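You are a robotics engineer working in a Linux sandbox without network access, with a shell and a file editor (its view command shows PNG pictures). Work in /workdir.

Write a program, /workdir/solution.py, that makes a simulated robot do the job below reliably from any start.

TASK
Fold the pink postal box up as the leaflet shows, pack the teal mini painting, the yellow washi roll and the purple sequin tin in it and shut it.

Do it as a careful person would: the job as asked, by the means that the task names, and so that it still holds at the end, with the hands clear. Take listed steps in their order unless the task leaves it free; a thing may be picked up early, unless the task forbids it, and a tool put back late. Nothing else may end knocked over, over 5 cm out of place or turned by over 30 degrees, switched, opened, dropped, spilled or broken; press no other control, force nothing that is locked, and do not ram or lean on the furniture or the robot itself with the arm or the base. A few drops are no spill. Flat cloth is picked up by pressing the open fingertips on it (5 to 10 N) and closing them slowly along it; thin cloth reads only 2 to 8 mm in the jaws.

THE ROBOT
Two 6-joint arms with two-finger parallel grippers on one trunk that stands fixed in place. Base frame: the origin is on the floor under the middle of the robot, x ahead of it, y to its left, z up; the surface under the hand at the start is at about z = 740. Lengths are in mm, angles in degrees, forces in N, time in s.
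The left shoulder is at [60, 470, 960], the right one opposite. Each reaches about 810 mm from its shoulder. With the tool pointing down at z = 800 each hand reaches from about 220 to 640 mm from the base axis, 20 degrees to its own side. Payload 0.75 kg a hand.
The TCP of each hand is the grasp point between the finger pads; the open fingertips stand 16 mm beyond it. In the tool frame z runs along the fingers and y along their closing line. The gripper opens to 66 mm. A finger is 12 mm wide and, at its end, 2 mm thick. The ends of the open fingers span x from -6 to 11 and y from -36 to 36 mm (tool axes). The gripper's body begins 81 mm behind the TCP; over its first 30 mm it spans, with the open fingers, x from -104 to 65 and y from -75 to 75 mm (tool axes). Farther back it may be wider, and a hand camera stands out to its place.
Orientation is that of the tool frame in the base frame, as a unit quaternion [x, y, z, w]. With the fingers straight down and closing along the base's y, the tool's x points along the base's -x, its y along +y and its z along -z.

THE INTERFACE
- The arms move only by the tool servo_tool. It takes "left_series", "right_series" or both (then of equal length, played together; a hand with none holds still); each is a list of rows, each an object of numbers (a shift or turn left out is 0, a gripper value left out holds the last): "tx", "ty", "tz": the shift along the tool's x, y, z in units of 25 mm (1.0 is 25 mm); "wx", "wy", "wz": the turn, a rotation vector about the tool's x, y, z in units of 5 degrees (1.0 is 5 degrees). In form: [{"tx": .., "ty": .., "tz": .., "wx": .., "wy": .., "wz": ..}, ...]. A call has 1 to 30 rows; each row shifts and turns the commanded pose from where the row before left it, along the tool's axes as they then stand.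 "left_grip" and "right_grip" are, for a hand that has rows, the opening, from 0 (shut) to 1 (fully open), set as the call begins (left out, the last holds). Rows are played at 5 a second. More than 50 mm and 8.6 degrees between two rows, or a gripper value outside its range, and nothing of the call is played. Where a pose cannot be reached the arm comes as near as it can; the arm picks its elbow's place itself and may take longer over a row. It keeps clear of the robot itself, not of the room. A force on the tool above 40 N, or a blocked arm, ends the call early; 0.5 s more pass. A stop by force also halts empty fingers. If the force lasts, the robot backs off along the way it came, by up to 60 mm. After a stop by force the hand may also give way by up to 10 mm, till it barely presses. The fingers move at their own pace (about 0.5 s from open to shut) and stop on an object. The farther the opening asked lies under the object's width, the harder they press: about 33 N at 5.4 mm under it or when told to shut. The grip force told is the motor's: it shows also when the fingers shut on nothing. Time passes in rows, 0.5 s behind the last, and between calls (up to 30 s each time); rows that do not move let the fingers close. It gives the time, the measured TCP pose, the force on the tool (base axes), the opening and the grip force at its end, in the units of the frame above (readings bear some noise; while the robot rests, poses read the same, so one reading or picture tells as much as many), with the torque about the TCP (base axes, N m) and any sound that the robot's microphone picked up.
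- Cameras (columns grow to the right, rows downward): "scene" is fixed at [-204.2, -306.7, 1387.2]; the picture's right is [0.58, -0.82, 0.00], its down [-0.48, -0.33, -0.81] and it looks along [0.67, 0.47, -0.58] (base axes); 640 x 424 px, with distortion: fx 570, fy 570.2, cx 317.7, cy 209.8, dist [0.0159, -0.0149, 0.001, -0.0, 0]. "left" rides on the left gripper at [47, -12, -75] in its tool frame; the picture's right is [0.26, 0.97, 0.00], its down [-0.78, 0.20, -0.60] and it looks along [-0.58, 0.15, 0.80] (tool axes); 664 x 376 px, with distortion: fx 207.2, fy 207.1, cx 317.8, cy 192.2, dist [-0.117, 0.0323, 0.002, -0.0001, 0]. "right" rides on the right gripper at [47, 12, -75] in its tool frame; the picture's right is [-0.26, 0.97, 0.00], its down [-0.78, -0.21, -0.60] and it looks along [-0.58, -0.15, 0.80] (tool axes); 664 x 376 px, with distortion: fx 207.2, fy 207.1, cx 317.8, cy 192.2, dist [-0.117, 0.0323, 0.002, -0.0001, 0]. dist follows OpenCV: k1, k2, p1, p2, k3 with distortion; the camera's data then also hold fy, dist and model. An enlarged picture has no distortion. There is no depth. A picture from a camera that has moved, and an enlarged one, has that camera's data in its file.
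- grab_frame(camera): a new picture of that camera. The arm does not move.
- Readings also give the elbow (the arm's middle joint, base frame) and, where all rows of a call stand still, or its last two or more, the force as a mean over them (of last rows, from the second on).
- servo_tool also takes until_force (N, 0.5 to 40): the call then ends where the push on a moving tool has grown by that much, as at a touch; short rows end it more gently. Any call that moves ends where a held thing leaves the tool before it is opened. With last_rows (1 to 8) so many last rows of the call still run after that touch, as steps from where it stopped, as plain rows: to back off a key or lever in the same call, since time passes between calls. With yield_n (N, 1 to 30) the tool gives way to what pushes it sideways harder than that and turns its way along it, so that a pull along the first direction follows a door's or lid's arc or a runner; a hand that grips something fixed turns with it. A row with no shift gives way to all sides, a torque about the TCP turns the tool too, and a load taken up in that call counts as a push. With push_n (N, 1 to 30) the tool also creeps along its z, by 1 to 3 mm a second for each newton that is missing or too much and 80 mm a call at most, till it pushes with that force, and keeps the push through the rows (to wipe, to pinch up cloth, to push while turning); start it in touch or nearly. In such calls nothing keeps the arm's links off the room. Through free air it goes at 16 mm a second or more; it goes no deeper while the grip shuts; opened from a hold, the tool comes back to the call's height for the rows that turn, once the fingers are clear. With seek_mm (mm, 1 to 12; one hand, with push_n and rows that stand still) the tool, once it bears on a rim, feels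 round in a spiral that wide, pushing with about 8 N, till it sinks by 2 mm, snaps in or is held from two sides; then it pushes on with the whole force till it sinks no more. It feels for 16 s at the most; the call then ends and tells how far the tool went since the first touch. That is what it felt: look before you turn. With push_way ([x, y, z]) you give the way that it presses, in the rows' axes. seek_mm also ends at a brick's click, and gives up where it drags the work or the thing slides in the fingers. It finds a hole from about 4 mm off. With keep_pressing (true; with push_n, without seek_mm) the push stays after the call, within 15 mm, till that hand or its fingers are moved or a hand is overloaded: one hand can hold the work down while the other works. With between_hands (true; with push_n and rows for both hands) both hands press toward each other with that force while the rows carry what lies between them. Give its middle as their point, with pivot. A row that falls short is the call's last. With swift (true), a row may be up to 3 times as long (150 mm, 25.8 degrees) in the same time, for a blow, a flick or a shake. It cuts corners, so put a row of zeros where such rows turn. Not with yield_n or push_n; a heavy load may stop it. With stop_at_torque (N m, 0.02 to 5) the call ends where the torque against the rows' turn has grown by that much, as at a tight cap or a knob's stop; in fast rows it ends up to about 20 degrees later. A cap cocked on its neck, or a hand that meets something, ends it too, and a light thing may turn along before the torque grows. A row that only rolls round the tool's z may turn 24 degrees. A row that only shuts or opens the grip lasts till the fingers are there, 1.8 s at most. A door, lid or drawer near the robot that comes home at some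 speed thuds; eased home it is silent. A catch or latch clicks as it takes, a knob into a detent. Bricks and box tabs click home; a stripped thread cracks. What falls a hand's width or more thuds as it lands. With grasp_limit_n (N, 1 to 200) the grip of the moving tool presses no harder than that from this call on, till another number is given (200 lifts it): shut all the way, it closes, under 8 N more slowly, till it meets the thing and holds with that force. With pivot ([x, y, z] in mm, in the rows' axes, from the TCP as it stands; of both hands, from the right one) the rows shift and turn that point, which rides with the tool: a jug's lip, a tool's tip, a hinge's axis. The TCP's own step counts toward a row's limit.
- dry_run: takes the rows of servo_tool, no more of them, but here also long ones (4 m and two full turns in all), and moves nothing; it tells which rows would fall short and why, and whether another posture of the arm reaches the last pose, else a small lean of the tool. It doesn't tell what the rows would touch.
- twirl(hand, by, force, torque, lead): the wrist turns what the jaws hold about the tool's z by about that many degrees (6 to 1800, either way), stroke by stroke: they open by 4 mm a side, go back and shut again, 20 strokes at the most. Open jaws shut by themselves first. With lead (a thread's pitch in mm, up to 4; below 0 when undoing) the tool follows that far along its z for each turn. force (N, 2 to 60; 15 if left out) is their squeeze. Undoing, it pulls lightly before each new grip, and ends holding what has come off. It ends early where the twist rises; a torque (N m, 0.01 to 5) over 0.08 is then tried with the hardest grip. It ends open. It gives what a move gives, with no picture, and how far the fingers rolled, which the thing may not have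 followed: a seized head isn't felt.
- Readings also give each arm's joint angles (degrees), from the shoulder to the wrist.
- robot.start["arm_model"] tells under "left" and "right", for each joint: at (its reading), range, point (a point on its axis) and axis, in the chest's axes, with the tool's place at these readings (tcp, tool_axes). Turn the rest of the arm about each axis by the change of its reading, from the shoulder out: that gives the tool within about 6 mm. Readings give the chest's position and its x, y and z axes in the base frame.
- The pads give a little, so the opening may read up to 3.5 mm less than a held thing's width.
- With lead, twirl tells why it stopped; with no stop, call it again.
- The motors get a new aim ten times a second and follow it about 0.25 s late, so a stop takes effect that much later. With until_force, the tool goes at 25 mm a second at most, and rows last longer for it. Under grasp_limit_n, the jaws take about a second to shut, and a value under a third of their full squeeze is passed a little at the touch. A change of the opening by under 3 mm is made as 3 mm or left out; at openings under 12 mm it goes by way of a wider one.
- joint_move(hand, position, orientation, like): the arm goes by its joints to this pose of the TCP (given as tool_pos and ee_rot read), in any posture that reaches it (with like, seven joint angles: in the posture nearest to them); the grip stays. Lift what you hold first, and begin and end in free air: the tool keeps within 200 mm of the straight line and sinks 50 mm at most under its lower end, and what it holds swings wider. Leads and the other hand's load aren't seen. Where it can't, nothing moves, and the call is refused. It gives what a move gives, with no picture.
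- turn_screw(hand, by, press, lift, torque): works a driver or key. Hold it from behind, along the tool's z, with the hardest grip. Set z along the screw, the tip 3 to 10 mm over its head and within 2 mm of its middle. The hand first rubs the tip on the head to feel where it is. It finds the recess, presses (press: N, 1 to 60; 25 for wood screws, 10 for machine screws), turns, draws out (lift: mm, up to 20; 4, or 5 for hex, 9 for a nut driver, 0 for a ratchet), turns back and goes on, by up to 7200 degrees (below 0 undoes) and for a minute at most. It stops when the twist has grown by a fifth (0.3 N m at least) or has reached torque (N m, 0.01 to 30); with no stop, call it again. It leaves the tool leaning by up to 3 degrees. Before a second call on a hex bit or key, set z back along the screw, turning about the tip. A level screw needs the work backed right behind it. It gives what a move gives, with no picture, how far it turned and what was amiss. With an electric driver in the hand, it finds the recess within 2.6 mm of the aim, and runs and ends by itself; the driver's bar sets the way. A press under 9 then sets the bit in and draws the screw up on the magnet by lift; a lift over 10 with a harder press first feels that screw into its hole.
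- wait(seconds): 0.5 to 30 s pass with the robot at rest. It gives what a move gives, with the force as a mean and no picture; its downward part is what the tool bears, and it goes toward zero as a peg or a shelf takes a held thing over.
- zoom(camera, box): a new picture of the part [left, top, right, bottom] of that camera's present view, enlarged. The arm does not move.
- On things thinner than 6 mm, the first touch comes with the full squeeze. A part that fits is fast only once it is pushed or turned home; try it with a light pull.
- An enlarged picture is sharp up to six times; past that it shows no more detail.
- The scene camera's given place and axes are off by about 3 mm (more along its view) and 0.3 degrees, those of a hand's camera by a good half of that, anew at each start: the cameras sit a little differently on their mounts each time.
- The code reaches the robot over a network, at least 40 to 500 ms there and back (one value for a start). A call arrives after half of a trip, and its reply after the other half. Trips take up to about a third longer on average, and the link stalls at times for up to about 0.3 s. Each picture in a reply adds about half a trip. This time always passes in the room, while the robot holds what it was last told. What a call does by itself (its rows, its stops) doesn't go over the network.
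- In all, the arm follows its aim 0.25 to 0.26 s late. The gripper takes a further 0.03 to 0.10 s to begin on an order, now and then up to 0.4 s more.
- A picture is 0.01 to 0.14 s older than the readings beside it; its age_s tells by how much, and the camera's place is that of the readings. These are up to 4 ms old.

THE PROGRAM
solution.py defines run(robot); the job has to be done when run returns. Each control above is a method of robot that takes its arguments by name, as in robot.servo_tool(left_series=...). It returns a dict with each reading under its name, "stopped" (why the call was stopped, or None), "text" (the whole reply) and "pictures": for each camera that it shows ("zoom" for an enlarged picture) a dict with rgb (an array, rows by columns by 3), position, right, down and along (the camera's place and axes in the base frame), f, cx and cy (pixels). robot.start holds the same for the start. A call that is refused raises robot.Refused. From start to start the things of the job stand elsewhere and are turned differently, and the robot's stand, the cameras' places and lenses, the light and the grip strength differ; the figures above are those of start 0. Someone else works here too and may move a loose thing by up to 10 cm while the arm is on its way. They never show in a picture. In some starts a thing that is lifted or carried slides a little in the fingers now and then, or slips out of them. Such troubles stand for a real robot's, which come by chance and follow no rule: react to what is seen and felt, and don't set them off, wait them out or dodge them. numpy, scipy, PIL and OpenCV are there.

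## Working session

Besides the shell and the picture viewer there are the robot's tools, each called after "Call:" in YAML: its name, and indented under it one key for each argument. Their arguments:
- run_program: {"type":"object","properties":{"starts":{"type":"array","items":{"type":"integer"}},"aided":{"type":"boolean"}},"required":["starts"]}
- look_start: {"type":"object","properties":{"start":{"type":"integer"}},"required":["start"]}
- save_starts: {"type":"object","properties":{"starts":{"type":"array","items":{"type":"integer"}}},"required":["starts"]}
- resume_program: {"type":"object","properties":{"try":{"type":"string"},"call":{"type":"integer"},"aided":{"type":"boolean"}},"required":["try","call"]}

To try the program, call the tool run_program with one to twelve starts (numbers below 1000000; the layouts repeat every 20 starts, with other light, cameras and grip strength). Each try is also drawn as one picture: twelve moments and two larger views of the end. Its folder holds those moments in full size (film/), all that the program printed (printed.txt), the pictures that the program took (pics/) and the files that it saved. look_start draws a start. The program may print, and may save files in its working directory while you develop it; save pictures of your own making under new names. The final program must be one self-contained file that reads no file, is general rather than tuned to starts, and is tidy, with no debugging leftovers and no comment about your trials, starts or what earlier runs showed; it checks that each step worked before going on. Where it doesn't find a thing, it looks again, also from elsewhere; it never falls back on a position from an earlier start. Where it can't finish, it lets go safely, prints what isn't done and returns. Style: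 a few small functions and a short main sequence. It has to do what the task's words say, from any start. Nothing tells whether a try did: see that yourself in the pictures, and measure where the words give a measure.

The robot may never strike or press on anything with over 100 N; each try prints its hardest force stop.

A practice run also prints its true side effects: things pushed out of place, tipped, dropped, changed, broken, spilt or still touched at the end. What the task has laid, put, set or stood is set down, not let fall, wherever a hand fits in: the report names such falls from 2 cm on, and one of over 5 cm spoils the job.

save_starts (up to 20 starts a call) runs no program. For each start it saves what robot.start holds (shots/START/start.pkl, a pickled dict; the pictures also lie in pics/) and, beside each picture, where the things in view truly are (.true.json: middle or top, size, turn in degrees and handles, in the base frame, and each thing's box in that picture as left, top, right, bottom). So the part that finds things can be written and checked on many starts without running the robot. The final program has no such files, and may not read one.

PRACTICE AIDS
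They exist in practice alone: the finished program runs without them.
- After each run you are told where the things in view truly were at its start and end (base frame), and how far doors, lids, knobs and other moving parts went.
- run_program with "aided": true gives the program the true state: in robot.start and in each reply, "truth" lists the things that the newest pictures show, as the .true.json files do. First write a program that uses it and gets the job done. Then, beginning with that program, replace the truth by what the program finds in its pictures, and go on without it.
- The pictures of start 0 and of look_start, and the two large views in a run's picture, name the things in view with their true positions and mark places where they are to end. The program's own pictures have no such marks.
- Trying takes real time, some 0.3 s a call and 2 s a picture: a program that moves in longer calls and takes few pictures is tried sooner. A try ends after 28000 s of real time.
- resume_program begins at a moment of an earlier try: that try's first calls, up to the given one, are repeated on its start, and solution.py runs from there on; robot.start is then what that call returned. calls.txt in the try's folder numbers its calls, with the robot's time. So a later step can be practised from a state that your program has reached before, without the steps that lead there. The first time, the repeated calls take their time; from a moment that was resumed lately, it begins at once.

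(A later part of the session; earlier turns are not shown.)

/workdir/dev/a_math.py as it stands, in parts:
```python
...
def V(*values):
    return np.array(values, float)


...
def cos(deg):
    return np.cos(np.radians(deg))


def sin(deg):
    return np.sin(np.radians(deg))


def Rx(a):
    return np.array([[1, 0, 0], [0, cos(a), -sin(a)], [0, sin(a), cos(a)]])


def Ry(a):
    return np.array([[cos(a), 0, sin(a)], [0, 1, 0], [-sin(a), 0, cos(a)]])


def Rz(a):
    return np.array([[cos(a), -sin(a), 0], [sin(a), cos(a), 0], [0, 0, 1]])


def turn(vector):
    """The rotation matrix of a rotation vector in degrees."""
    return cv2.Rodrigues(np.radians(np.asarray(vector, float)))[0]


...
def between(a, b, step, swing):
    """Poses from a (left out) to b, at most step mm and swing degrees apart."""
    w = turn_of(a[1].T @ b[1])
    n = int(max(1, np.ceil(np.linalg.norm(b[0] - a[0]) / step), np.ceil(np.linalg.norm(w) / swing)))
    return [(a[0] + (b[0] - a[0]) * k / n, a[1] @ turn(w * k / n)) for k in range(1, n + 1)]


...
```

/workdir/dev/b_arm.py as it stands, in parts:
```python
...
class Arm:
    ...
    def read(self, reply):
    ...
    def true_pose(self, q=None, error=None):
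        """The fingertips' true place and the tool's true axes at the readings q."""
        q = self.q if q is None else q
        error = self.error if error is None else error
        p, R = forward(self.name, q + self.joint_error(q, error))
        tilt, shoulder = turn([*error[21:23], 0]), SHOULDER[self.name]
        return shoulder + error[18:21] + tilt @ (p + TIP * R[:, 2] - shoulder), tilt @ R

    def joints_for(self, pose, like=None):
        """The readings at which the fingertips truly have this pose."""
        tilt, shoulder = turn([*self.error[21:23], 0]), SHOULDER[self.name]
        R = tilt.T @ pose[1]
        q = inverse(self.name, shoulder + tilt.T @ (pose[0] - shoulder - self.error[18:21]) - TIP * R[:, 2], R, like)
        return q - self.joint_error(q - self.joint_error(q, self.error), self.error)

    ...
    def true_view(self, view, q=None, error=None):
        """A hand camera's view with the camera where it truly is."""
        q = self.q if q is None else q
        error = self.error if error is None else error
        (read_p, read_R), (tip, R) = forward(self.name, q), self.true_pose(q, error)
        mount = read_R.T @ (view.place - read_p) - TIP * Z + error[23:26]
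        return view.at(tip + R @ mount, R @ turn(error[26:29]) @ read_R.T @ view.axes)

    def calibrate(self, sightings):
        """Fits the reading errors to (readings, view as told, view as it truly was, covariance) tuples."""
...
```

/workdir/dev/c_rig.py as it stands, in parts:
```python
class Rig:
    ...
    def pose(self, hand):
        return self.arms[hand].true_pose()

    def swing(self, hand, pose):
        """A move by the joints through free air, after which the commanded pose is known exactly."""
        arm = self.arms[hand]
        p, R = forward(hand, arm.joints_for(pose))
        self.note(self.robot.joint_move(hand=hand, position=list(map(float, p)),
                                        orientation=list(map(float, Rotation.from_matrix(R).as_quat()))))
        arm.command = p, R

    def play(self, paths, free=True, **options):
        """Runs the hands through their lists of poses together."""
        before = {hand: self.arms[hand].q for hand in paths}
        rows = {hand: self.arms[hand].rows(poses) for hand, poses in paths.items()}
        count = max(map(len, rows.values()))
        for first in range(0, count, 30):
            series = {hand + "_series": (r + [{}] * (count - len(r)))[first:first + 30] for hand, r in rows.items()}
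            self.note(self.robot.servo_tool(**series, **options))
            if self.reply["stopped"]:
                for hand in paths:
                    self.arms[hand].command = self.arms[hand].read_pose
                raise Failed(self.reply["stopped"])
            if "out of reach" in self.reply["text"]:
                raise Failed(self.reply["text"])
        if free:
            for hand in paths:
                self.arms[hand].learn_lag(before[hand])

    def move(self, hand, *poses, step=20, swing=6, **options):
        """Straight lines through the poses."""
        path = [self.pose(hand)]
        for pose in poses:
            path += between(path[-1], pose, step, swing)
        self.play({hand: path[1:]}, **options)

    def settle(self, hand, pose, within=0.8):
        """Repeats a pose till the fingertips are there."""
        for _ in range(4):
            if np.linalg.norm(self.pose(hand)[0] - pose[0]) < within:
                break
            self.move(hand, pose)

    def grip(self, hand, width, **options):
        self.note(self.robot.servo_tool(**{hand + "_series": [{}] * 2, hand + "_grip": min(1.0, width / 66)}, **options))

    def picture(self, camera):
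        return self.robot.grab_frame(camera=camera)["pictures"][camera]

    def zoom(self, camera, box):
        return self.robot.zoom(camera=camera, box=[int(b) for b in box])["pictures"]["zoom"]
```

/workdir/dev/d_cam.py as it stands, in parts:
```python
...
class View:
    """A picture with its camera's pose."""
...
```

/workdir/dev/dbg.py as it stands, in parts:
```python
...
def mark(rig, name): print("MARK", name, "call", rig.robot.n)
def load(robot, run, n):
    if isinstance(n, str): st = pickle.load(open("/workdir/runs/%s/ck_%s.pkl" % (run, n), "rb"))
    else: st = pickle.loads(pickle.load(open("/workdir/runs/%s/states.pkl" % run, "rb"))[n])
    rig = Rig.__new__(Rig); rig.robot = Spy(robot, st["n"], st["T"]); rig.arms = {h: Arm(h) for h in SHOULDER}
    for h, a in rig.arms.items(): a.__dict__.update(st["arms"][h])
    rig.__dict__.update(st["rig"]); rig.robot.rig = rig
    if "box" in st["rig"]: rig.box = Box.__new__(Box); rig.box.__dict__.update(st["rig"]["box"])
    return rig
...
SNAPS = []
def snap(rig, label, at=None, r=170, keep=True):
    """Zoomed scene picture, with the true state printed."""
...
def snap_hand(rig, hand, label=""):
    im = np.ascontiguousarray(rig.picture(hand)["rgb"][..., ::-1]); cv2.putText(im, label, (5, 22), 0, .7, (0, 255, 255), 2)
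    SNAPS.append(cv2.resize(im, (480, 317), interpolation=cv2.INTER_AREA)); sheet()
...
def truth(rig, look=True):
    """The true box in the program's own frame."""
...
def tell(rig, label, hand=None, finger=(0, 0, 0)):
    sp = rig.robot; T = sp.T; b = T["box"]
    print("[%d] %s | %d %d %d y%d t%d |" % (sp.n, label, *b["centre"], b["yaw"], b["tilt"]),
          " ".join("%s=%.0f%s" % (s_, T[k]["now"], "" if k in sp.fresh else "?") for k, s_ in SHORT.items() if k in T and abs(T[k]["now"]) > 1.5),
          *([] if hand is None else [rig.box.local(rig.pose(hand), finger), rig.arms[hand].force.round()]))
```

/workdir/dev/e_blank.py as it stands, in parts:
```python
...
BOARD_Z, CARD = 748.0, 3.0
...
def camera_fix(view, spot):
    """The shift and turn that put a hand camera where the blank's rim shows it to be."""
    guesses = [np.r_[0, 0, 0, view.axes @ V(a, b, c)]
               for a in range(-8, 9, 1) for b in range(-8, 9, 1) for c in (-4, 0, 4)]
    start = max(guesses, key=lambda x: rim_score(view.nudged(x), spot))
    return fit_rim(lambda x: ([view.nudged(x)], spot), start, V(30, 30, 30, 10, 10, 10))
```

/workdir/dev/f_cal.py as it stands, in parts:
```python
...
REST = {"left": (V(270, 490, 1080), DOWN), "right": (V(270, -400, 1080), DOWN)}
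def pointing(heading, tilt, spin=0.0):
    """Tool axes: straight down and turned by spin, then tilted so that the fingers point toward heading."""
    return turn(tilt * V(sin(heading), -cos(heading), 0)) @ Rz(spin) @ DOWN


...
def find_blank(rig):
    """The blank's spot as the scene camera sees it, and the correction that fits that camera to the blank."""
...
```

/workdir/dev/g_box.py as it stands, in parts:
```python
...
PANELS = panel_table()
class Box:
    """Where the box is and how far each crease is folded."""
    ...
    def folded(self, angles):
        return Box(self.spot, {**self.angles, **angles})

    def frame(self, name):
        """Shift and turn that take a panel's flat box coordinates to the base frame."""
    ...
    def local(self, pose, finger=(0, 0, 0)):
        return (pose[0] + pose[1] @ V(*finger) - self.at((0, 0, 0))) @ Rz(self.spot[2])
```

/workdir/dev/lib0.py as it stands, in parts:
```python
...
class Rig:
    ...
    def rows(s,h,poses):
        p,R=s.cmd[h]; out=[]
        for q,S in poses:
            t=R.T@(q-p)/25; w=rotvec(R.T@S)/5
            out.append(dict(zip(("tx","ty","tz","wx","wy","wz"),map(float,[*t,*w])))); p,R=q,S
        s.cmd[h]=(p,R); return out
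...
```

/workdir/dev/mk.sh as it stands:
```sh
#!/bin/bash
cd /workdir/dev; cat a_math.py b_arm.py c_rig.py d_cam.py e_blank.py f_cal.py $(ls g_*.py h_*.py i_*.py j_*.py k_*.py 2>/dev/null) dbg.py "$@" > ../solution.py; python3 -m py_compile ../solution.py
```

View /workdir/runs/018_start12/film.png

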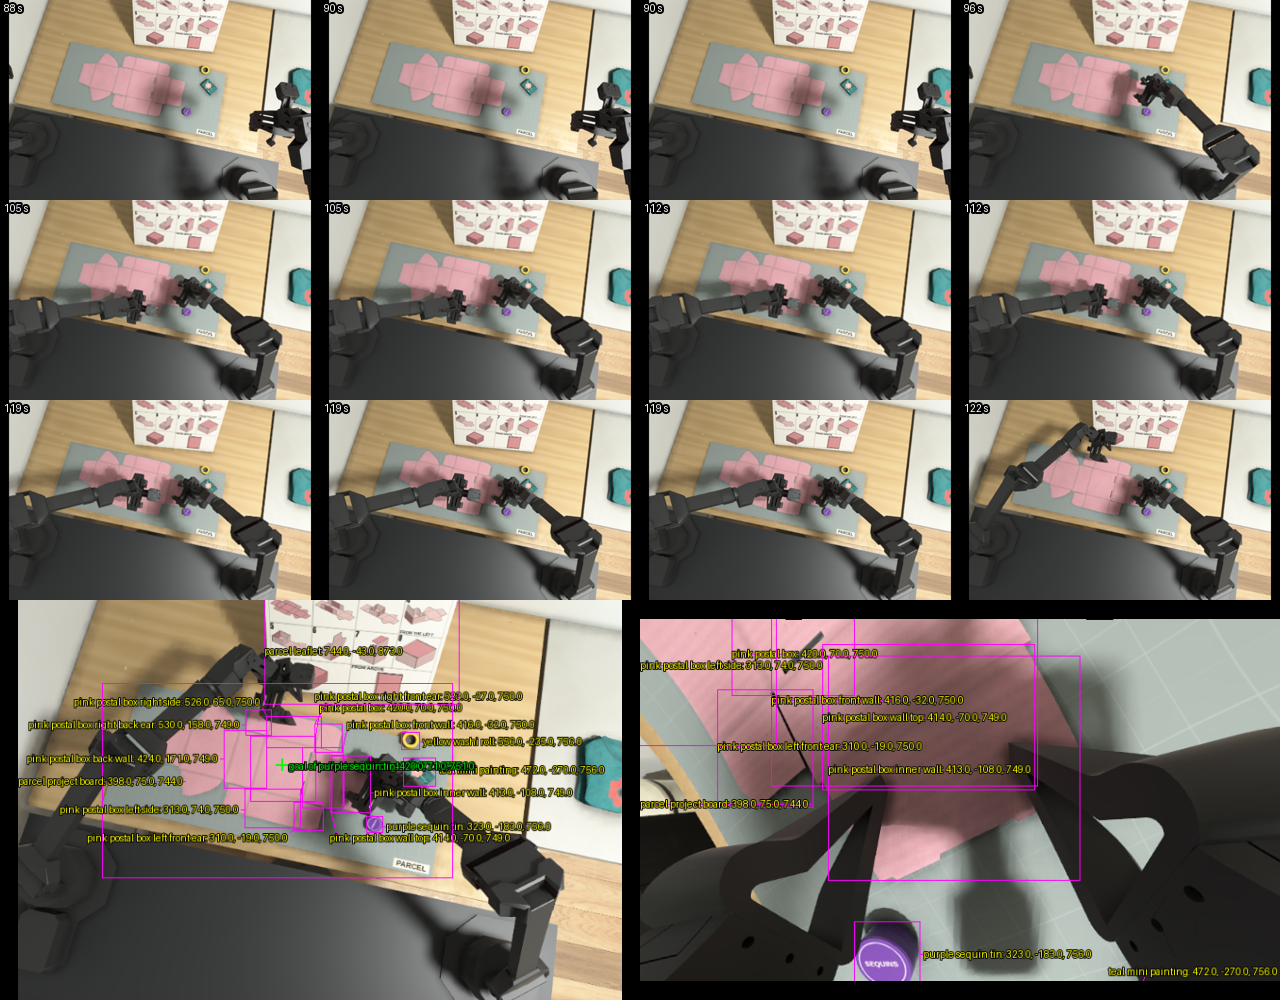

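```bash
cd /workdir/dev; sed -i 's/raise Failed(self.reply\["text"\])/raise Failed("a pose was out of reach")/' c_rig.py; python3 - <<'EOF'
import json,glob,numpy as np
for s in range(20):
    T={}
    for f in glob.glob('/workdir/shots/%d/pics/*.true.json'%s):
        for t in json.load(open(f))['things']: T[t['name']]=t
    b=np.array(T['pink postal box']['centre'])
    print(s,b[:2].astype(int),*[ (k.split()[0],*(np.array(T[k]['centre'])-b)[:2].astype(int).tolist(),T[k]['tilt']) for k in ('teal mini painting','yellow washi roll','purple sequin tin') if k in T])
EOF
cat > h_fold.py <<'EOF'


def pad_facing(way, lean, tilt=0.0, flip=False):
    """Tool axes with the fingers down and closing along way; the tips lead by lean that way, and by tilt to -x of the tool."""
    y = -way if flip else way
    R = np.column_stack([np.cross(y, -Z), y, -Z])
    return turn(lean * np.cross(way, Z)) @ R @ Ry(-tilt)


def rock(rig, hand, name, edge, flip, angle):
    """Pinches a flat panel between its edge and its face and rocks it up about its crease."""
    box = rig.box
    _, crease, out, _ = PANELS[name]
    R, middle = Rz(box.spot[2]) @ pad_facing(-out, 2, 0, flip), V(*edge, 1.8) - 30.5 * out

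    def at(a, z):
        shift, fold = box.folded({name: a}).frame(name)
        return shift + fold @ middle + z * Z, fold @ Rz(-box.spot[2]) @ R

    rig.grip(hand, 66)
    rig.move(hand, at(0, 100), at(0, 25), step=30, swing=8)
    rig.move(hand, at(0, 6), step=8)
    rig.settle(hand, at(0, 6))
    finger = V(0, 33 * np.sign(R[:, 1] @ out), 0)
    rig.move(hand, at(0, -6), step=4, free=False); tell(rig, "down", hand, finger)
    rig.grip(hand, 60); tell(rig, "shut %.1f" % rig.arms[hand].width, hand, finger)
    rig.play({hand: [at(a, -5) for a in np.linspace(0, angle, 12)[1:]]}, free=False); tell(rig, "rock %.1f" % rig.arms[hand].width, hand, -finger)
    rig.grip(hand, 66)
    rig.move(hand, at(angle, 30), at(20, 70), step=15); tell(rig, "rest")


def fold_over(rig, hand, name, edge, R, angle):
    """Takes a partly raised panel by its edge with one finger's pad and folds it over by angle."""
    box = rig.box
    _, crease, out, _ = PANELS[name]
    edge, now = V(*edge, 0), box.angles[name]
    length = (edge - V(*crease, 0)) @ out
    hinge = edge - length * out
    finger = V(0, 33 * np.sign(R[:, 1] @ out), 0)
    at = lambda r, a, z=0: box.pose(hinge + r * (cos(a) * out + sin(a) * Z) + z * Z, R, finger)
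    deep = min(length * sin(now) - 3, 20)
    on_edge = lambda a, r=0: box.pose(hinge + length * (cos(a) * out + sin(a) * Z) + r * out, R, finger - deep * Z)
    start = on_edge(now, 6)
    rig.move(hand, (start[0] + 60 * Z, start[1]), step=30, swing=8)
    rig.move(hand, start, step=12)
    rig.play({hand: [on_edge(a, -1) for a in np.linspace(now, 80, 12)]}); tell(rig, "up", hand, finger)
    r = length - 15
    rig.play({hand: [at(r, a, np.interp(a, (90, 180), (0, 3))) for a in np.linspace(90, angle, 10)]}, free=False); tell(rig, "over", hand, finger)
    rig.play({hand: [at(r, a, 2) for a in np.linspace(angle, 65, 8)[1:]] + between(at(r, 65), at(r + 10, 55, 70), 25, 8)}); tell(rig, "rest")
EOF
cat > e13.py <<'EOF'
FROM=("009_start12","cal")
def trial(rig):
    rig.box=box=truth(rig)
    R=pointing(-50,15,-50)
    rig.move("left",box.pose((0,40,30),R),step=30,swing=8); rig.move("left",box.pose((0,40,-4),R),step=6,free=False); tell(rig,"press","left")
    goal=Box((370,205,0))
    rig.move("left",goal.pose((0,40,-4),R),step=8,free=False); tell(rig,"dragged","left")
    rig.move("left",goal.pose((0,40,100),R)); rig.box=box=truth(rig); print(box.spot); mark(rig,"dragged")
    rock(rig,"left","near side",(-141.3,20),False,45); rig.box=truth(rig)
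    rock(rig,"left","far side",(141.3,20),True,45); rig.box=box=truth(rig); mark(rig,"rocked")
    snap(rig,"rocked")
    fold_over(rig,"left","near side",(-141.3,20),pad_facing(X,15),146); rig.box=truth(rig)
    fold_over(rig,"left","far side",(141.3,20),pad_facing(-X,5,0,True),146); rig.box=truth(rig)
    snap(rig,"sides"); snap_hand(rig,"left"); mark(rig,"sides")
EOF
./mk.sh e13.py
```

```text
0 [420 243] ('teal', -9, -323, 0) ('yellow', -110, -257, 0) ('purple', -39, -429, 14)
1 [405 175] ('teal', 139, -312, 0) ('yellow', -96, -327, 0) ('purple', 97, -180, 0)
2 [464 196] ('teal', 103, -314, 0) ('yellow', 114, -177, 0) ('purple', -5, -273, 0)
3 [406 126] ('teal', 124, -298, 0) ('yellow', -90, -317, 0) ('purple', 46, -398, 0)
4 [457 131] ('teal', 124, -348, 0) ('yellow', 106, -230, 0) ('purple', -58, -333, 0)
5 [455 266] ('teal', -66, -399, 0) ('yellow', -73, -255, 0) ('purple', -100, -323, 0)
6 [456  88] ('teal', 72, -336, 0) ('yellow', 151, -283, 0) ('purple', -112, -219, 0)
7 [407 137] ('teal', -103, -281, 0) ('yellow', 49, -406, 0) ('purple', 35, -312, 0)
8 [405 254] ('teal', -49, -409, 0) ('yellow', -22, -318, 0) ('purple', 117, -370, 0)
9 [360 220] ('teal', -44, -421, 11) ('yellow', -8, -324, 0) ('purple', 125, -357, 0)
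10 [358 238] ('teal', 44, -263, 0) ('yellow', -5, -338, 0) ('purple', 70, -425, 16)
11 [357 182] ('teal', 117, -279, 0) ('yellow', -83, -367, 0) ('purple', 70, -363, 0)
12 [413  68] ('teal', 59, -338, 0) ('yellow', 143, -303, 0) ('purple', -90, -251, 0)
13 [404 235] ('teal', -89, -268, 0) ('yellow', 106, -175, 0) ('purple', 54, -345, 0)
14 [399 179] ('teal', 10, -408, 0) ('yellow', 100, -379, 0) ('purple', 163, -301, 18)
15 [420  93] ('teal', 13, -423, 9) ('yellow', 31, -286, 0) ('purple', -76, -281, 0)
16 [406 261] ('teal', 121, -290, 0) ('yellow', -96, -187, 0) ('purple', -22, -394, 0)
17 [350 184] ('teal', 85, -403, 0) ('yellow', 161, -304, 17) ('purple', -41, -290, 0)
18 [453 237] ('teal', -40, -358, 0) ('yellow', 110, -340, 0) ('purple', -91, -273, 0)
19 [370 293] ('teal', 104, -341, 0) ('yellow', 142, -256, 0) ('purple', 111, -190, 0)
```

Call:
resume_program:
  try: "009_start12"
  call: 43
  aided: true

```text
start 12: the program ran to its end; ended at 162 s after 38 calls; force stops 0; side effects: none; picture: runs/019_start12/film.png
truly, at the start (base frame, mm): pink postal box middle [413.0, 68.0, 749.0], turned -1.0 degrees; teal mini painting middle [472.0, -270.0, 756.0], turned -38.0 degrees; pink postal box inside top [413.0, 69.0, 751.0], turned -1.0 degrees; yellow washi roll middle [556.0, -235.0, 756.0], turned -40.0 degrees; purple sequin tin middle [323.0, -183.0, 756.0], turned -18.0 degrees; pink postal box left front ear middle [305.0, -24.0, 749.0], turned to -0.0 degrees (shut 90.0, open 0.0); pink postal box left side middle [306.0, 69.0, 749.0], turned to -0.0 degrees (shut 90.0, open 0.0); pink postal box front wall middle [412.0, -34.0, 749.0], turned to -0.0 degrees (shut 90.0, open 0.0); parcel project board middle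 [398.0, 75.0, 744.0], turned -91.0 degrees; pink postal box wall top middle [411.0, -72.0, 749.0], turned to 0.0 degrees (shut 90.0, open 0.0); pink postal box left back ear middle [307.0, 162.0, 749.0], turned to 0.0 degrees (shut 90.0, open 0.0); pink postal box inner wall middle [411.0, -110.0, 749.0], turned to 0.0 degrees (shut 90.0, open 0.0); pink postal box back wall middle [414.0, 170.0, 749.0], turned to -0.0 degrees (shut 90.0, open 0.0); pink postal box right front ear middle [518.0, -26.0, 749.0], turned to -0.0 degrees (shut 90.0, open 0.0); pink postal box right side middle [520.0, 67.0, 749.0], turned to -0.0 degrees (shut 90.0, open 0.0); pink postal box right back ear middle [520.0, 159.0, 749.0], turned to 0.0 degrees (shut 90.0, open 0.0)
truly, at the end (base frame, mm): pink postal box middle [512.0, 97.0, 753.0], turned 3.0 degrees; teal mini painting middle [472.0, -270.0, 756.0], turned -38.0 degrees; pink postal box inside top [512.0, 99.0, 754.0], turned 3.0 degrees; yellow washi roll middle [556.0, -235.0, 756.0], turned -40.0 degrees; purple sequin tin middle [323.0, -183.0, 756.0], turned -18.0 degrees; pink postal box right back ear middle [613.0, 195.0, 746.0], turned to 0.1 degrees (shut 90.0, open 0.0); pink postal box back wall middle [507.0, 199.0, 753.0], turned to 0.0 degrees (shut 90.0, open 0.0); pink postal box right side middle [618.0, 103.0, 746.0], turned to -1.5 degrees (shut 90.0, open 0.0); pink postal box right lid wing middle [593.0, 303.0, 748.0], turned to 0.0 degrees (shut 90.0, open 0.0); pink postal box lid middle [502.0, 295.0, 753.0], turned to -0.0 degrees (shut 90.0, open 0.0); pink postal box left back ear middle [404.0, 185.0, 770.0], turned to 0.1 degrees (shut 90.0, open 0.0); pink postal box left side middle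 [408.0, 92.0, 770.0], turned to 18.9 degrees (shut 90.0, open 0.0); pink postal box right front ear middle [623.0, 10.0, 746.0], turned to 0.2 degrees (shut 90.0, open 0.0); pink postal box left lid wing middle [410.0, 294.0, 759.0], turned to 0.1 degrees (shut 90.0, open 0.0); pink postal box front wall middle [517.0, -4.0, 752.0], turned to 0.1 degrees (shut 90.0, open 0.0); parcel project board middle [398.0, 75.0, 744.0], turned -91.0 degrees
truly, parts that move: pink postal box left front ear turns from 90 (shut) to 0 (open) degrees: -0 at the start, -0 to -0 on the way, 0 at the end; pink postal box left side turns from 90 (shut) to 0 (open) degrees: -0 at the start, -0 to 44.6 on the way, 18.9 at the end; pink postal box front wall turns from 90 (shut) to 0 (open) degrees: -0 at the start, -0 to 0.1 on the way, 0.1 at the end; pink postal box wall top turns from 90 (shut) to 0 (open) degrees: 0 at the start, 0 to 0 on the way, 0 at the end; pink postal box left back ear turns from 90 (shut) to 0 (open) degrees: 0 at the start, 0 to 0.1 on the way, 0.1 at the end; pink postal box inner wall turns from 90 (shut) to 0 (open) degrees: 0 at the start, 0 to 0 on the way, 0 at the end; pink postal box back wall turns from 90 (shut) to 0 (open) degrees: -0 at the start, -0.4 to -0 on the way, 0 at the end; pink postal box right front ear turns from 90 (shut) to 0 (open) degrees: -0 at the start, -0 to 0.2 on the way, 0.2 at the end
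[46] press | 413 68 749 y-1 t0 |  [-0.6 39.7  4.8] [-5.  5. 17.]
[47] dragged | 407 96 749 y-1 t0 |  [-33.6 175.    5.1] [  9. -10.   3.]
[400.3  90.1  -1. ]
MARK dragged call 49
[53] down | 407 96 749 y-1 t0 |  [-142.9   19.4    0.3] [-4.  4. 20.]
[54] shut 63.2 | 407 95 749 y-1 t0 |  [-142.1   19.2    0.5] [-2.  4. 20.]
[55] rock 62.4 | 407 95 749 y-1 t0 | Ln=45 [-74.5  18.1   5.5] [-16.  12.  11.]
[57] rest | 407 95 749 y-1 t0 | Ln=17
[66] down | 408 95 749 y-1 t0 | Ln=17 [144.6  23.5  -0.9] [13. -5. 14.]
[67] shut 60.8 | 408 95 749 y-1 t0 | Ln=17 [144.2  22.2  -0.4] [ 9. -4. 14.]
[68] rock 60.1 | 406 93 749 y-1 t0 | Ln=17 [77.3 17.6  1.6] [10. -9. -7.]
[70] rest | 406 93 749 y-1 t0 | Ln=17
MARK rocked call 71
[73] rocked | 406 93 749 y-1 t0 | Ln=17
[76] up | 457 94 767 y0 t9 | Ln=18 [-79.9  18.6  50.4] [-7. 10.  1.]
[77] over | 513 98 755 y2 t5 | Ln=20 [-26.9  18.7  32.1] [-10.   8.   4.]
[78] rest | 512 97 753 y3 t3 | Ln=19
   [81] left hand out of reach, approached as far as the arm can: row 8 (row 8: joint 2 at its end (1 is at the shoulder); short by 6.0 mm and 0.0 degrees)
  File "solution.py", line 274, in move
    self.play({hand: path[1:]}, **options)
    ~~~~~~~~~^^^^^^^^^^^^^^^^^^^^^^^^^^^^^
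  File "solution.py", line 704, in play_saved
    STATES[self.robot.n] = state_of(self); return _play(self, *a, **k)
                                                  ~~~~~^^^^^^^^^^^^^^^
  File "solution.py", line 264, in play
    raise Failed("a pose was out of reach")
<run_path>.Failed: a pose was out of reach

END call 81 real 60 s
```

```bash
cd /workdir/dev; cat > e14.py <<'EOF'
FROM=("009_start12","cal")
def trial(rig):
    rig.box=box=truth(rig); d=1
    for w,tilt,spin,z in((0,0,-50,-6),(0,15,-50,-6),(0,15,130,-6),(0,15,40,-6),(0,35,130,-6),(0,35,40,-6),(0,35,-50,-6),(40,0,-50,-6),(0,0,-50,-18),(0,0,-50,0)):
        if abs(rig.arms["left"].width-w)>5: rig.grip("left",w)
        R=pointing(-50,tilt,spin)
        rig.move("left",box.pose((-30,60,40),R),step=30,swing=8); rig.move("left",box.pose((-30,60,z),R),step=6,free=False); p=box.local(rig.pose("left")); f=rig.arms["left"].force
        rig.move("left",box.pose((-30,60+40*d,z),R),step=6,free=False); q=box.local(rig.pose("left"))
        rig.move("left",box.pose((-30,60+40*d,50),R),free=False); b=truth(rig); print(w,tilt,spin,z,p,f,q-p,rig.arms["left"].force,b.spot-box.spot); rig.box=box=b
        d=1 if box.spot[1]<120 else -1
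EOF
./mk.sh e14.py
```

```text
(no output)
```

Call:
resume_program:
  try: "009_start12"
  call: 43
  aided: true

```text
start 12: the program ran to its end; ended at 179 s after 45 calls; force stops 1, the hardest at 40 N; side effects: order box is still touched; picture: runs/020_start12/film.png
truly, at the start (base frame, mm): pink postal box middle [413.0, 68.0, 749.0], turned -1.0 degrees; teal mini painting middle [472.0, -270.0, 756.0], turned -38.0 degrees; pink postal box inside top [413.0, 69.0, 751.0], turned -1.0 degrees; yellow washi roll middle [556.0, -235.0, 756.0], turned -40.0 degrees; purple sequin tin middle [323.0, -183.0, 756.0], turned -18.0 degrees; pink postal box left front ear middle [305.0, -24.0, 749.0], turned to -0.0 degrees (shut 90.0, open 0.0); pink postal box left side middle [306.0, 69.0, 749.0], turned to -0.0 degrees (shut 90.0, open 0.0); pink postal box front wall middle [412.0, -34.0, 749.0], turned to -0.0 degrees (shut 90.0, open 0.0); parcel project board middle [398.0, 75.0, 744.0], turned -91.0 degrees; pink postal box wall top middle [411.0, -72.0, 749.0], turned to 0.0 degrees (shut 90.0, open 0.0); pink postal box left back ear middle [307.0, 162.0, 749.0], turned to 0.0 degrees (shut 90.0, open 0.0); pink postal box inner wall middle [411.0, -110.0, 749.0], turned to 0.0 degrees (shut 90.0, open 0.0); pink postal box back wall middle [414.0, 170.0, 749.0], turned to -0.0 degrees (shut 90.0, open 0.0); pink postal box right front ear middle [518.0, -26.0, 749.0], turned to -0.0 degrees (shut 90.0, open 0.0); pink postal box right side middle [520.0, 67.0, 749.0], turned to -0.0 degrees (shut 90.0, open 0.0); pink postal box right back ear middle [520.0, 159.0, 749.0], turned to 0.0 degrees (shut 90.0, open 0.0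)
truly, at the end (base frame, mm): pink postal box middle [418.0, 108.0, 749.0], turned -4.0 degrees; teal mini painting middle [472.0, -270.0, 756.0], turned -38.0 degrees; pink postal box inside top [418.0, 110.0, 751.0], turned -4.0 degrees; yellow washi roll middle [556.0, -235.0, 756.0], turned -40.0 degrees; purple sequin tin middle [323.0, -183.0, 756.0], turned -18.0 degrees; pink postal box back wall middle [425.0, 210.0, 750.0], turned to 0.1 degrees (shut 90.0, open 0.0); pink postal box left back ear middle [318.0, 208.0, 750.0], turned to 0.1 degrees (shut 90.0, open 0.0); parcel project board middle [398.0, 75.0, 744.0], turned -91.0 degrees; pink postal box left side middle [311.0, 116.0, 750.0], turned to 0.6 degrees (shut 90.0, open 0.0); pink postal box right back ear middle [530.0, 193.0, 750.0], turned to 0.1 degrees (shut 90.0, open 0.0); pink postal box lid middle [432.0, 306.0, 750.0], turned to -0.2 degrees (shut 90.0, open 0.0); pink postal box right side middle [524.0, 101.0, 749.0], turned to 0.0 degrees (shut 90.0, open 0.0); pink postal box left lid wing middle [340.0, 316.0, 750.0], turned to 0.0 degrees (shut 90.0, open 0.0); pink postal box front wall middle [410.0, 7.0, 749.0], turned to -0.0 degrees (shut 90.0, open 0.0); pink postal box left front ear middle [305.0, 23.0, 750.0], turned to -0.0 degrees (shut 90.0, open 0.0); pink postal box right lid wing middle [523.0, 303.0, 750.0], turned to 0.0 degrees (shut 90.0, open 0.0)
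truly, parts that move: pink postal box left front ear turns from 90 (shut) to 0 (open) degrees: -0 at the start, -0 to -0 on the way, -0 at the end; pink postal box left side turns from 90 (shut) to 0 (open) degrees: -0 at the start, -0 to 0.6 on the way, 0.6 at the end; pink postal box front wall turns from 90 (shut) to 0 (open) degrees: -0 at the start, -0 to -0 on the way, -0 at the end; pink postal box wall top turns from 90 (shut) to 0 (open) degrees: 0 at the start, 0 to 0 on the way, 0 at the end; pink postal box left back ear turns from 90 (shut) to 0 (open) degrees: 0 at the start, 0 to 0.1 on the way, 0.1 at the end; pink postal box inner wall turns from 90 (shut) to 0 (open) degrees: 0 at the start, 0 to 0 on the way, 0 at the end; pink postal box back wall turns from 90 (shut) to 0 (open) degrees: -0 at the start, -0 to 0.1 on the way, 0.1 at the end; pink postal box right front ear turns from 90 (shut) to 0 (open) degrees: -0 at the start, -0 to -0 on the way, -0 at the end
0 0 -50 -6 [-31.   61.6   2.4] [-7.4  8.  21.2] [ 1.4 30.5 -0. ] [-1.4 -0.5 -6.2] [ 0.1  5.5 -0.2]
0 15 -50 -6 [-27.5  56.9   5.1] [-14.7  12.6  20.8] [ 1.4 34.3  0.1] [-1.2  0.2 -7.5] [ 0.8  6.4 -0.5]
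0 15 130 -6 [-28.6  59.7   2.8] [-8.8  6.7 22.2] [ 1.4 32.3  0.3] [-0.1 -1.9 -7.1] [ 0.6  5.4 -0.3]
0 15 40 -6 [-30.3  60.3   2.6] [-4.3  6.4 22.9] [ 1.8 30.  -0.1] [-1.3 -0.8 -7.1] [ 0.2  4.9 -0.4]
0 35 130 -6 [-25.3  55.8   3.8] [-10.9   8.6  16.6] [-1.9 34.5 -0.4] [ 5.6 -4.1 -6.5] [-0.7  7.  -0.7]
0 35 40 -6 [-25.5  56.6   2.8] [-13.7  10.1  19.9] [-2.5 35.   0.1] [ 7.  -5.4 -6.8] [-0.3  6.2 -0.5]
0 35 -50 -6 [-23.9  54.8   8.1] [-12.4  10.8  23. ] [-1.8 33.9 -0.1] [ 8.  -4.3 -6.6] [-0.1  5.9 -0.5]
40 0 -50 -6 [-28.7  58.6   2.3] [-19.2  15.2  20.6] [ 1.4 33.   0.3] [-1.5  0.8 -6.3] [ 1.2  2.3 -0.4]
  File "solution.py", line 274, in move
    self.play({hand: path[1:]}, **options)
    ~~~~~~~~~^^^^^^^^^^^^^^^^^^^^^^^^^^^^^
  File "solution.py", line 704, in play_saved
    STATES[self.robot.n] = state_of(self); return _play(self, *a, **k)
                                                  ~~~~~^^^^^^^^^^^^^^^
  File "solution.py", line 262, in play
    raise Failed(self.reply["stopped"])
<run_path>.Failed: stopped in row 10 (left hand): the force on the tool passed its limit at 40 N (the readings are from after the stop); the commanded pose is now the measured one

END call 88 real 81 s
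```

```bash
cd /workdir/dev; python3 - <<'EOF'
s=open('c_rig.py').read()
s=s.replace('''    def settle(self''','''    def travel(self, hand, pose, height=880):
        """Rises to a clear height, goes over by the joints and comes down to the pose."""
        arm, (here, R) = self.arms[hand], self.pose(hand)
        first, last = (V(*here[:2], max(here[2], height)), R), (V(*pose[0][:2], max(pose[0][2], height)), pose[1])
        a, b = arm.joints_for(first, arm.q), arm.joints_for(last)
        count = int(max(np.abs(b - a).sum() / 10, np.linalg.norm(last[0] - first[0]) / 35)) + 1
        over = [(first[0] + s * (last[0] - first[0]), arm.true_pose(a + s * (b - a))[1])
                for s in np.linspace(0, 1, count + 1)[1:]]
        self.play({hand: between((here, R), first, 25, 8) + over + between(last, pose, 20, 8)})

    def settle(self''')
open('c_rig.py','w').write(s)
EOF
cat > h_fold.py <<'EOF'


def closing(way, lean=0.0, tilt=0.0):
    """Tool axes: fingers down with y along way, then the tips swung by lean toward y and by tilt toward x."""
    return np.column_stack([np.cross(way, -Z), way, -Z]) @ Rx(-lean) @ Ry(tilt)


class Plant:
    """A hand with one fingertip planted beside a crease, so that the other finger can work the panel."""

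    def __init__(self, rig, hand, name, along, way):
        self.rig, self.hand, self.box, self.way = rig, hand, rig.box, way
        _, crease, self.out, _ = PANELS[name]
        self.crease = V(*crease, CARD) + along * np.abs(np.cross(self.out, Z))
        self.outer = way @ self.out

    def pose(self, inside, width, rock, height):
        R = closing(self.way, rock * self.outer)
        return self.box.pose(self.crease - inside * self.out + height * Z, R, (0, -self.outer * width / 2, 0))

    def tell(self, label):
        w = self.rig.arms[self.hand].width
        tell(self.rig, label + " w%.0f" % w, self.hand, (0, -self.outer * w / 2, 0))

    def stroke(self, inside, first, width, last, press=7):
        rig, hand = self.rig, self.hand
        rig.move(hand, self.pose(inside, 66, first, 4), step=10)
        rig.settle(hand, self.pose(inside, 66, first, 4))
        rig.move(hand, self.pose(inside, 66, first, -press), step=4, free=False); self.tell("down")
        for w in np.linspace(66, width, int((66 - width) / 8) + 2)[1:]:
            rig.play({hand: [self.pose(inside, w, first, -press)]}, free=False, **{hand + "_grip": w / 66})
        self.tell("shut")
        if last != first:
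            rig.play({hand: [self.pose(inside, width, a, -press + max(0, -inside) * sin(a)) for a in np.linspace(first, last, 10)[1:]]}, free=False); self.tell("rock")
EOF
cat > e15.py <<'EOF'
FROM=None
def trial(rig):
    for h in REST: rig.swing(h,REST[h])
    rig.spot,rig.fix=find_blank(rig)
    for h in REST: calibrate(rig,h,rig.spot)
    rig.box=truth(rig); print(rig.shift3); mark(rig,"cal")
    for name in("far side","near side"):
        p=Plant(rig,"left",name,20,X)
        rig.travel("left",p.pose(-7,66,-2,20))
        p.stroke(-7,-2,60,55); rig.grip("left",66)
        rig.move("left",p.pose(-7,66,50,4),p.pose(-7,66,0,4),p.pose(-7,66,0,60)); rig.box=truth(rig); p.tell("rest")
        p=Plant(rig,"left",name,20,X)
        p.stroke(-1,0,3,20); rig.move("left",p.pose(0,3,0,-3),free=False); rig.grip("left",66)
        rig.move("left",p.pose(30,66,0,80)); rig.box=truth(rig); p.tell("rest")
    snap(rig,"sides")
EOF
./mk.sh e15.py
```

```text
(no output)
```

Call:
run_program:
  starts: [9]
  aided: true

```text
start 9: the program ran to its end; ended at 130 s after 76 calls; force stops 0; side effects: none; picture: runs/021_start9/film.png
truly, at the start (base frame, mm): pink postal box middle [360.0, 220.0, 749.0], turned -1.0 degrees; teal mini painting middle [316.0, -201.0, 754.0], turned -110.0 degrees; pink postal box inside top [360.0, 222.0, 751.0], turned -1.0 degrees; yellow washi roll middle [352.0, -104.0, 756.0], turned 89.0 degrees; purple sequin tin middle [485.0, -137.0, 756.0], turned -167.0 degrees; pink postal box back wall middle [362.0, 322.0, 749.0], turned to -0.0 degrees (shut 90.0, open 0.0); pink postal box right side middle [466.0, 218.0, 749.0], turned to -0.0 degrees (shut 90.0, open 0.0); pink postal box right back ear middle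 [468.0, 311.0, 749.0], turned to 0.0 degrees (shut 90.0, open 0.0); parcel project board middle [345.0, 227.0, 744.0], turned -91.0 degrees; pink postal box right front ear middle [464.0, 125.0, 749.0], turned to -0.0 degrees (shut 90.0, open 0.0); pink postal box front wall middle [358.0, 118.0, 749.0], turned to -0.0 degrees (shut 90.0, open 0.0); pink postal box left side middle [253.0, 222.0, 749.0], turned to -0.0 degrees (shut 90.0, open 0.0); pink postal box left back ear middle [255.0, 315.0, 749.0], turned to 0.0 degrees (shut 90.0, open 0.0); pink postal box lid middle [364.0, 418.0, 749.0], turned to 0.0 degrees (shut 90.0, open 0.0); pink postal box right lid wing middle [456.0, 419.0, 749.0], turned to 0.0 degrees (shut 90.0, open 0.0); pink postal box wall top middle [357.0, 80.0, 749.0], turned to 0.0 degrees (shut 90.0, open 0.0)
truly, at the end (base frame, mm): pink postal box middle [356.0, 220.0, 749.0], turned -1.0 degrees; teal mini painting middle [316.0, -201.0, 754.0], turned -110.0 degrees; pink postal box inside top [356.0, 222.0, 751.0], turned -1.0 degrees; yellow washi roll middle [352.0, -104.0, 756.0], turned 89.0 degrees; purple sequin tin middle [485.0, -137.0, 756.0], turned -167.0 degrees; pink postal box left side middle [249.0, 223.0, 749.0], turned to 0.0 degrees (shut 90.0, open 0.0); pink postal box left back ear middle [251.0, 315.0, 750.0], turned to 0.0 degrees (shut 90.0, open 0.0); parcel project board middle [345.0, 227.0, 744.0], turned -91.0 degrees; pink postal box left front ear middle [247.0, 130.0, 750.0], turned to 0.0 degrees (shut 90.0, open 0.0); pink postal box back wall middle [358.0, 322.0, 749.0], turned to 0.0 degrees (shut 90.0, open 0.0); pink postal box front wall middle [353.0, 118.0, 749.0], turned to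 0.0 degrees (shut 90.0, open 0.0); pink postal box left lid wing middle [268.0, 424.0, 749.0], turned to -0.0 degrees (shut 90.0, open 0.0); pink postal box wall top middle [352.0, 80.0, 750.0], turned to -0.0 degrees (shut 90.0, open 0.0); pink postal box lid middle [360.0, 418.0, 749.0], turned to -0.0 degrees (shut 90.0, open 0.0); pink postal box right side middle [462.0, 218.0, 750.0], turned to 0.1 degrees (shut 90.0, open 0.0); pink postal box inner wall middle [352.0, 42.0, 750.0], turned to -0.0 degrees (shut 90.0, open 0.0)
truly, parts that move: pink postal box back wall turns from 90 (shut) to 0 (open) degrees: -0 at the start, -0 to -0 on the way, 0 at the end; pink postal box right side turns from 90 (shut) to 0 (open) degrees: -0 at the start, -0 to 0.1 on the way, 0.1 at the end; pink postal box right back ear turns from 90 (shut) to 0 (open) degrees: 0 at the start, 0 to 0.1 on the way, 0.1 at the end; pink postal box right front ear turns from 90 (shut) to 0 (open) degrees: -0 at the start, -0 to -0 on the way, 0 at the end; pink postal box front wall turns from 90 (shut) to 0 (open) degrees: -0 at the start, -0 to -0 on the way, 0 at the end; pink postal box left side turns from 90 (shut) to 0 (open) degrees: -0 at the start, -0 to -0 on the way, 0 at the end; pink postal box left back ear turns from 90 (shut) to 0 (open) degrees: 0 at the start, 0 to 0 on the way, 0 at the end; pink postal box lid turns from 90 (shut) to 0 (open) degrees: 0 at the start, 0 to 0 on the way, -0 at the end
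left 9 0.4905768433618078 [-1.4  0.2 -0.1  4.4  1.5  3.1 -0.4 -0.5 -0.6  0.   0.  -0.1  0.   0.  -0.2 -0.3 -0.1  0.   7.4 -1.1 -0.9  0.5 -0.1 -2.8  3.6 -0.2 -0.2  0.  -0. ]
right 9 0.40011076281591046 [-0.6 -0.1  0.1  1.5 -1.  -1.6 -0.5 -0.5 -0.5 -0.1 -0.1 -0.   0.   0.  -0.2 -0.2 -0.1  0.  -3.1  3.2 -0.3 -0.   0.  -0.8 -1.1  0.  -0.1 -0.1  0. ]
[ 2.2  2.7 -0.3]
MARK cal call 43
[50] down w66 | 360 220 749 y-1 t0 |  [78.6 19.1  1. ] [-4.  3. 10.]
[51] shut w61 | 360 220 749 y-1 t0 |  [80.  18.5  0.9] [ 8. -3. 15.]
[52] rock w60 | 360 220 749 y-1 t0 |  [79.7 18.5  3.4] [ 4. -3.  5.]
[55] rest w66 | 360 220 749 y-1 t0 |  [76.1 21.1 56.5] [-1.  0. -8.]
[61] down w66 | 360 220 749 y-1 t0 |  [73.3 19.5  0.8] [-6.  6. 12.]
[69] shut w4 | 361 220 749 y-1 t0 |  [77.9 18.1  1.6] [15. -7. -2.]
[70] rock w4 | 360 220 749 y-1 t0 |  [76.3 18.1  2.2] [12. -6. -4.]
[74] rest w66 | 356 220 749 y-1 t0 |  [46.  20.  82.8] [-2.  3. -9.]
   [76] left hand out of reach, approached as far as the arm can: row 1 (row 1: the arm would meet the robot's body; short by 6.0 mm and 0.0 degrees)
  File "solution.py", line 274, in move
    self.play({hand: path[1:]}, **options)
    ~~~~~~~~~^^^^^^^^^^^^^^^^^^^^^^^^^^^^^
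  File "solution.py", line 699, in play_saved
    STATES[self.robot.n] = state_of(self); return _play(self, *a, **k)
                                                  ~~~~~^^^^^^^^^^^^^^^
  File "solution.py", line 264, in play
    raise Failed("a pose was out of reach")
<run_path>.Failed: a pose was out of reach

END call 76 real 97 s
```

```bash
cd /workdir/dev; cat > e16.py <<'EOF'
FROM=("021_start9",50)
def trial(rig):
    arm=rig.arms["left"]; out=[]
    def look(l):
        d=rig.picture("left"); v=arm.true_view(View(d)); f=camera_fix(v,rig.box.spot); print(l,f[0],np.sqrt(np.diag(f[1])).round(2).tolist())
        z=rig.zoom("left",[200,60,440,220]); SNAPS.append(cv2.resize(z["rgb"][...,::-1],(720,480))); out.append((d,z,arm.q))
    look("down"); rig.grip("left",60); look("shut"); cv2.imwrite("sheet.png",np.hstack(SNAPS)); pickle.dump(out,open("out.pkl","wb"))
    rig.grip("left",66); rig.move("left",(V(330,240,790),closing(X)))
    for R,l in((closing(X),"X"),(closing(Y),"Y"),(closing(-Y),"-Y")):
        for y in(120,240,420):
            rig.travel("left",(V(340,y,800),R))
            res=[]
            for z in(750,800,850):
                c=arm.command; rows=arm.rows([(V(340,y,z),R)]); n=len(rows); rows+=arm.rows([(V(x,y,z),R) for x in range(335,205,-5)]); arm.command=c
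                t=rig.robot.r.dry_run(left_series=rows)["text"]; import re; m=re.search(r"rows? (\d+)",t)
                res.append(340-5*(int(m.group(1))-n) if m else None)
            print(l,y,res)
    print(t[:600])
EOF
./mk.sh e16.py
```

```text
(no output)
```

Call:
resume_program:
  try: "021_start9"
  call: 50
  aided: true

```text
start 9: the program ran to its end; ended at 148 s after 45 calls; force stops 0; side effects: none; picture: runs/022_start9/film.png
truly, at the start (base frame, mm): pink postal box middle [360.0, 220.0, 749.0], turned -1.0 degrees; teal mini painting middle [316.0, -201.0, 754.0], turned -110.0 degrees; pink postal box inside top [360.0, 222.0, 751.0], turned -1.0 degrees; yellow washi roll middle [352.0, -104.0, 756.0], turned 89.0 degrees; purple sequin tin middle [485.0, -137.0, 756.0], turned -167.0 degrees; pink postal box back wall middle [362.0, 322.0, 749.0], turned to -0.0 degrees (shut 90.0, open 0.0); pink postal box right side middle [466.0, 218.0, 749.0], turned to -0.0 degrees (shut 90.0, open 0.0); pink postal box right back ear middle [468.0, 311.0, 749.0], turned to 0.0 degrees (shut 90.0, open 0.0); parcel project board middle [345.0, 227.0, 744.0], turned -91.0 degrees; pink postal box right front ear middle [464.0, 125.0, 749.0], turned to -0.0 degrees (shut 90.0, open 0.0); pink postal box front wall middle [358.0, 118.0, 749.0], turned to -0.0 degrees (shut 90.0, open 0.0); pink postal box left side middle [253.0, 222.0, 749.0], turned to -0.0 degrees (shut 90.0, open 0.0); pink postal box left back ear middle [255.0, 315.0, 749.0], turned to 0.0 degrees (shut 90.0, open 0.0); pink postal box lid middle [364.0, 418.0, 749.0], turned to 0.0 degrees (shut 90.0, open 0.0); pink postal box right lid wing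 middle [456.0, 419.0, 749.0], turned to 0.0 degrees (shut 90.0, open 0.0); pink postal box wall top middle [357.0, 80.0, 749.0], turned to 0.0 degrees (shut 90.0, open 0.0)
truly, at the end (base frame, mm): pink postal box middle [332.0, 222.0, 750.0], turned -2.0 degrees; teal mini painting middle [316.0, -201.0, 754.0], turned -110.0 degrees; pink postal box inside top [332.0, 223.0, 751.0], turned -2.0 degrees; yellow washi roll middle [352.0, -104.0, 756.0], turned 89.0 degrees; purple sequin tin middle [485.0, -137.0, 756.0], turned -167.0 degrees; pink postal box lid middle [338.0, 420.0, 749.0], turned to -0.0 degrees (shut 90.0, open 0.0); pink postal box right lid wing middle [430.0, 420.0, 750.0], turned to 0.0 degrees (shut 90.0, open 0.0); pink postal box back wall middle [335.0, 323.0, 750.0], turned to 0.0 degrees (shut 90.0, open 0.0); pink postal box left lid wing middle [246.0, 426.0, 750.0], turned to 0.0 degrees (shut 90.0, open 0.0); pink postal box lid flap middle [340.0, 511.0, 750.0], turned to 0.0 degrees (shut 90.0, open 0.0); pink postal box right back ear middle [441.0, 311.0, 750.0], turned to 0.1 degrees (shut 90.0, open 0.0); pink postal box left back ear middle [228.0, 318.0, 750.0], turned to 0.0 degrees (shut 90.0, open 0.0); parcel project board middle [345.0, 227.0, 744.0], turned -91.0 degrees; pink postal box right side middle [438.0, 218.0, 750.0], turned to -0.0 degrees (shut 90.0, open 0.0); pink postal box left side middle [225.0, 225.0, 750.0], turned to -0.0 degrees (shut 90.0, open 0.0); pink postal box front wall middle [329.0, 120.0, 750.0], turned to -0.0 degrees (shut 90.0, open 0.0)
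truly, parts that move: pink postal box back wall turns from 90 (shut) to 0 (open) degrees: -0 at the start, -0 to -0 on the way, 0 at the end; pink postal box right side turns from 90 (shut) to 0 (open) degrees: -0 at the start, -0 to -0 on the way, -0 at the end; pink postal box right back ear turns from 90 (shut) to 0 (open) degrees: 0 at the start, 0 to 0.1 on the way, 0.1 at the end; pink postal box right front ear turns from 90 (shut) to 0 (open) degrees: -0 at the start, -0 to 0.1 on the way, 0.1 at the end; pink postal box front wall turns from 90 (shut) to 0 (open) degrees: -0 at the start, -0 to -0 on the way, -0 at the end; pink postal box left side turns from 90 (shut) to 0 (open) degrees: -0 at the start, -0 to -0 on the way, -0 at the end; pink postal box left back ear turns from 90 (shut) to 0 (open) degrees: 0 at the start, 0 to 0 on the way, 0 at the end; pink postal box lid turns from 90 (shut) to 0 (open) degrees: 0 at the start, 0 to 0 on the way, -0 at the end
down [ 0.1 -0.3  1.3 -0.1 -0.2  0. ] [0.34, 0.66, 1.13, 0.27, 0.21, 0.12]
shut [-0.5  0.   1.2 -0.1 -0.3  0. ] [0.36, 0.65, 1.17, 0.28, 0.23, 0.13]
X 120 [235, 220, None]
X 240 [240, 220, None]
X 420 [240, 230, 210]
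Y 120 [210, None, None]
Y 240 [210, None, None]
Y 420 [215, None, None]
-Y 120 [210, None, None]
-Y 240 [210, None, None]
-Y 420 [275, 240, None]
every row is in reach
END call 68 real 75 s
```

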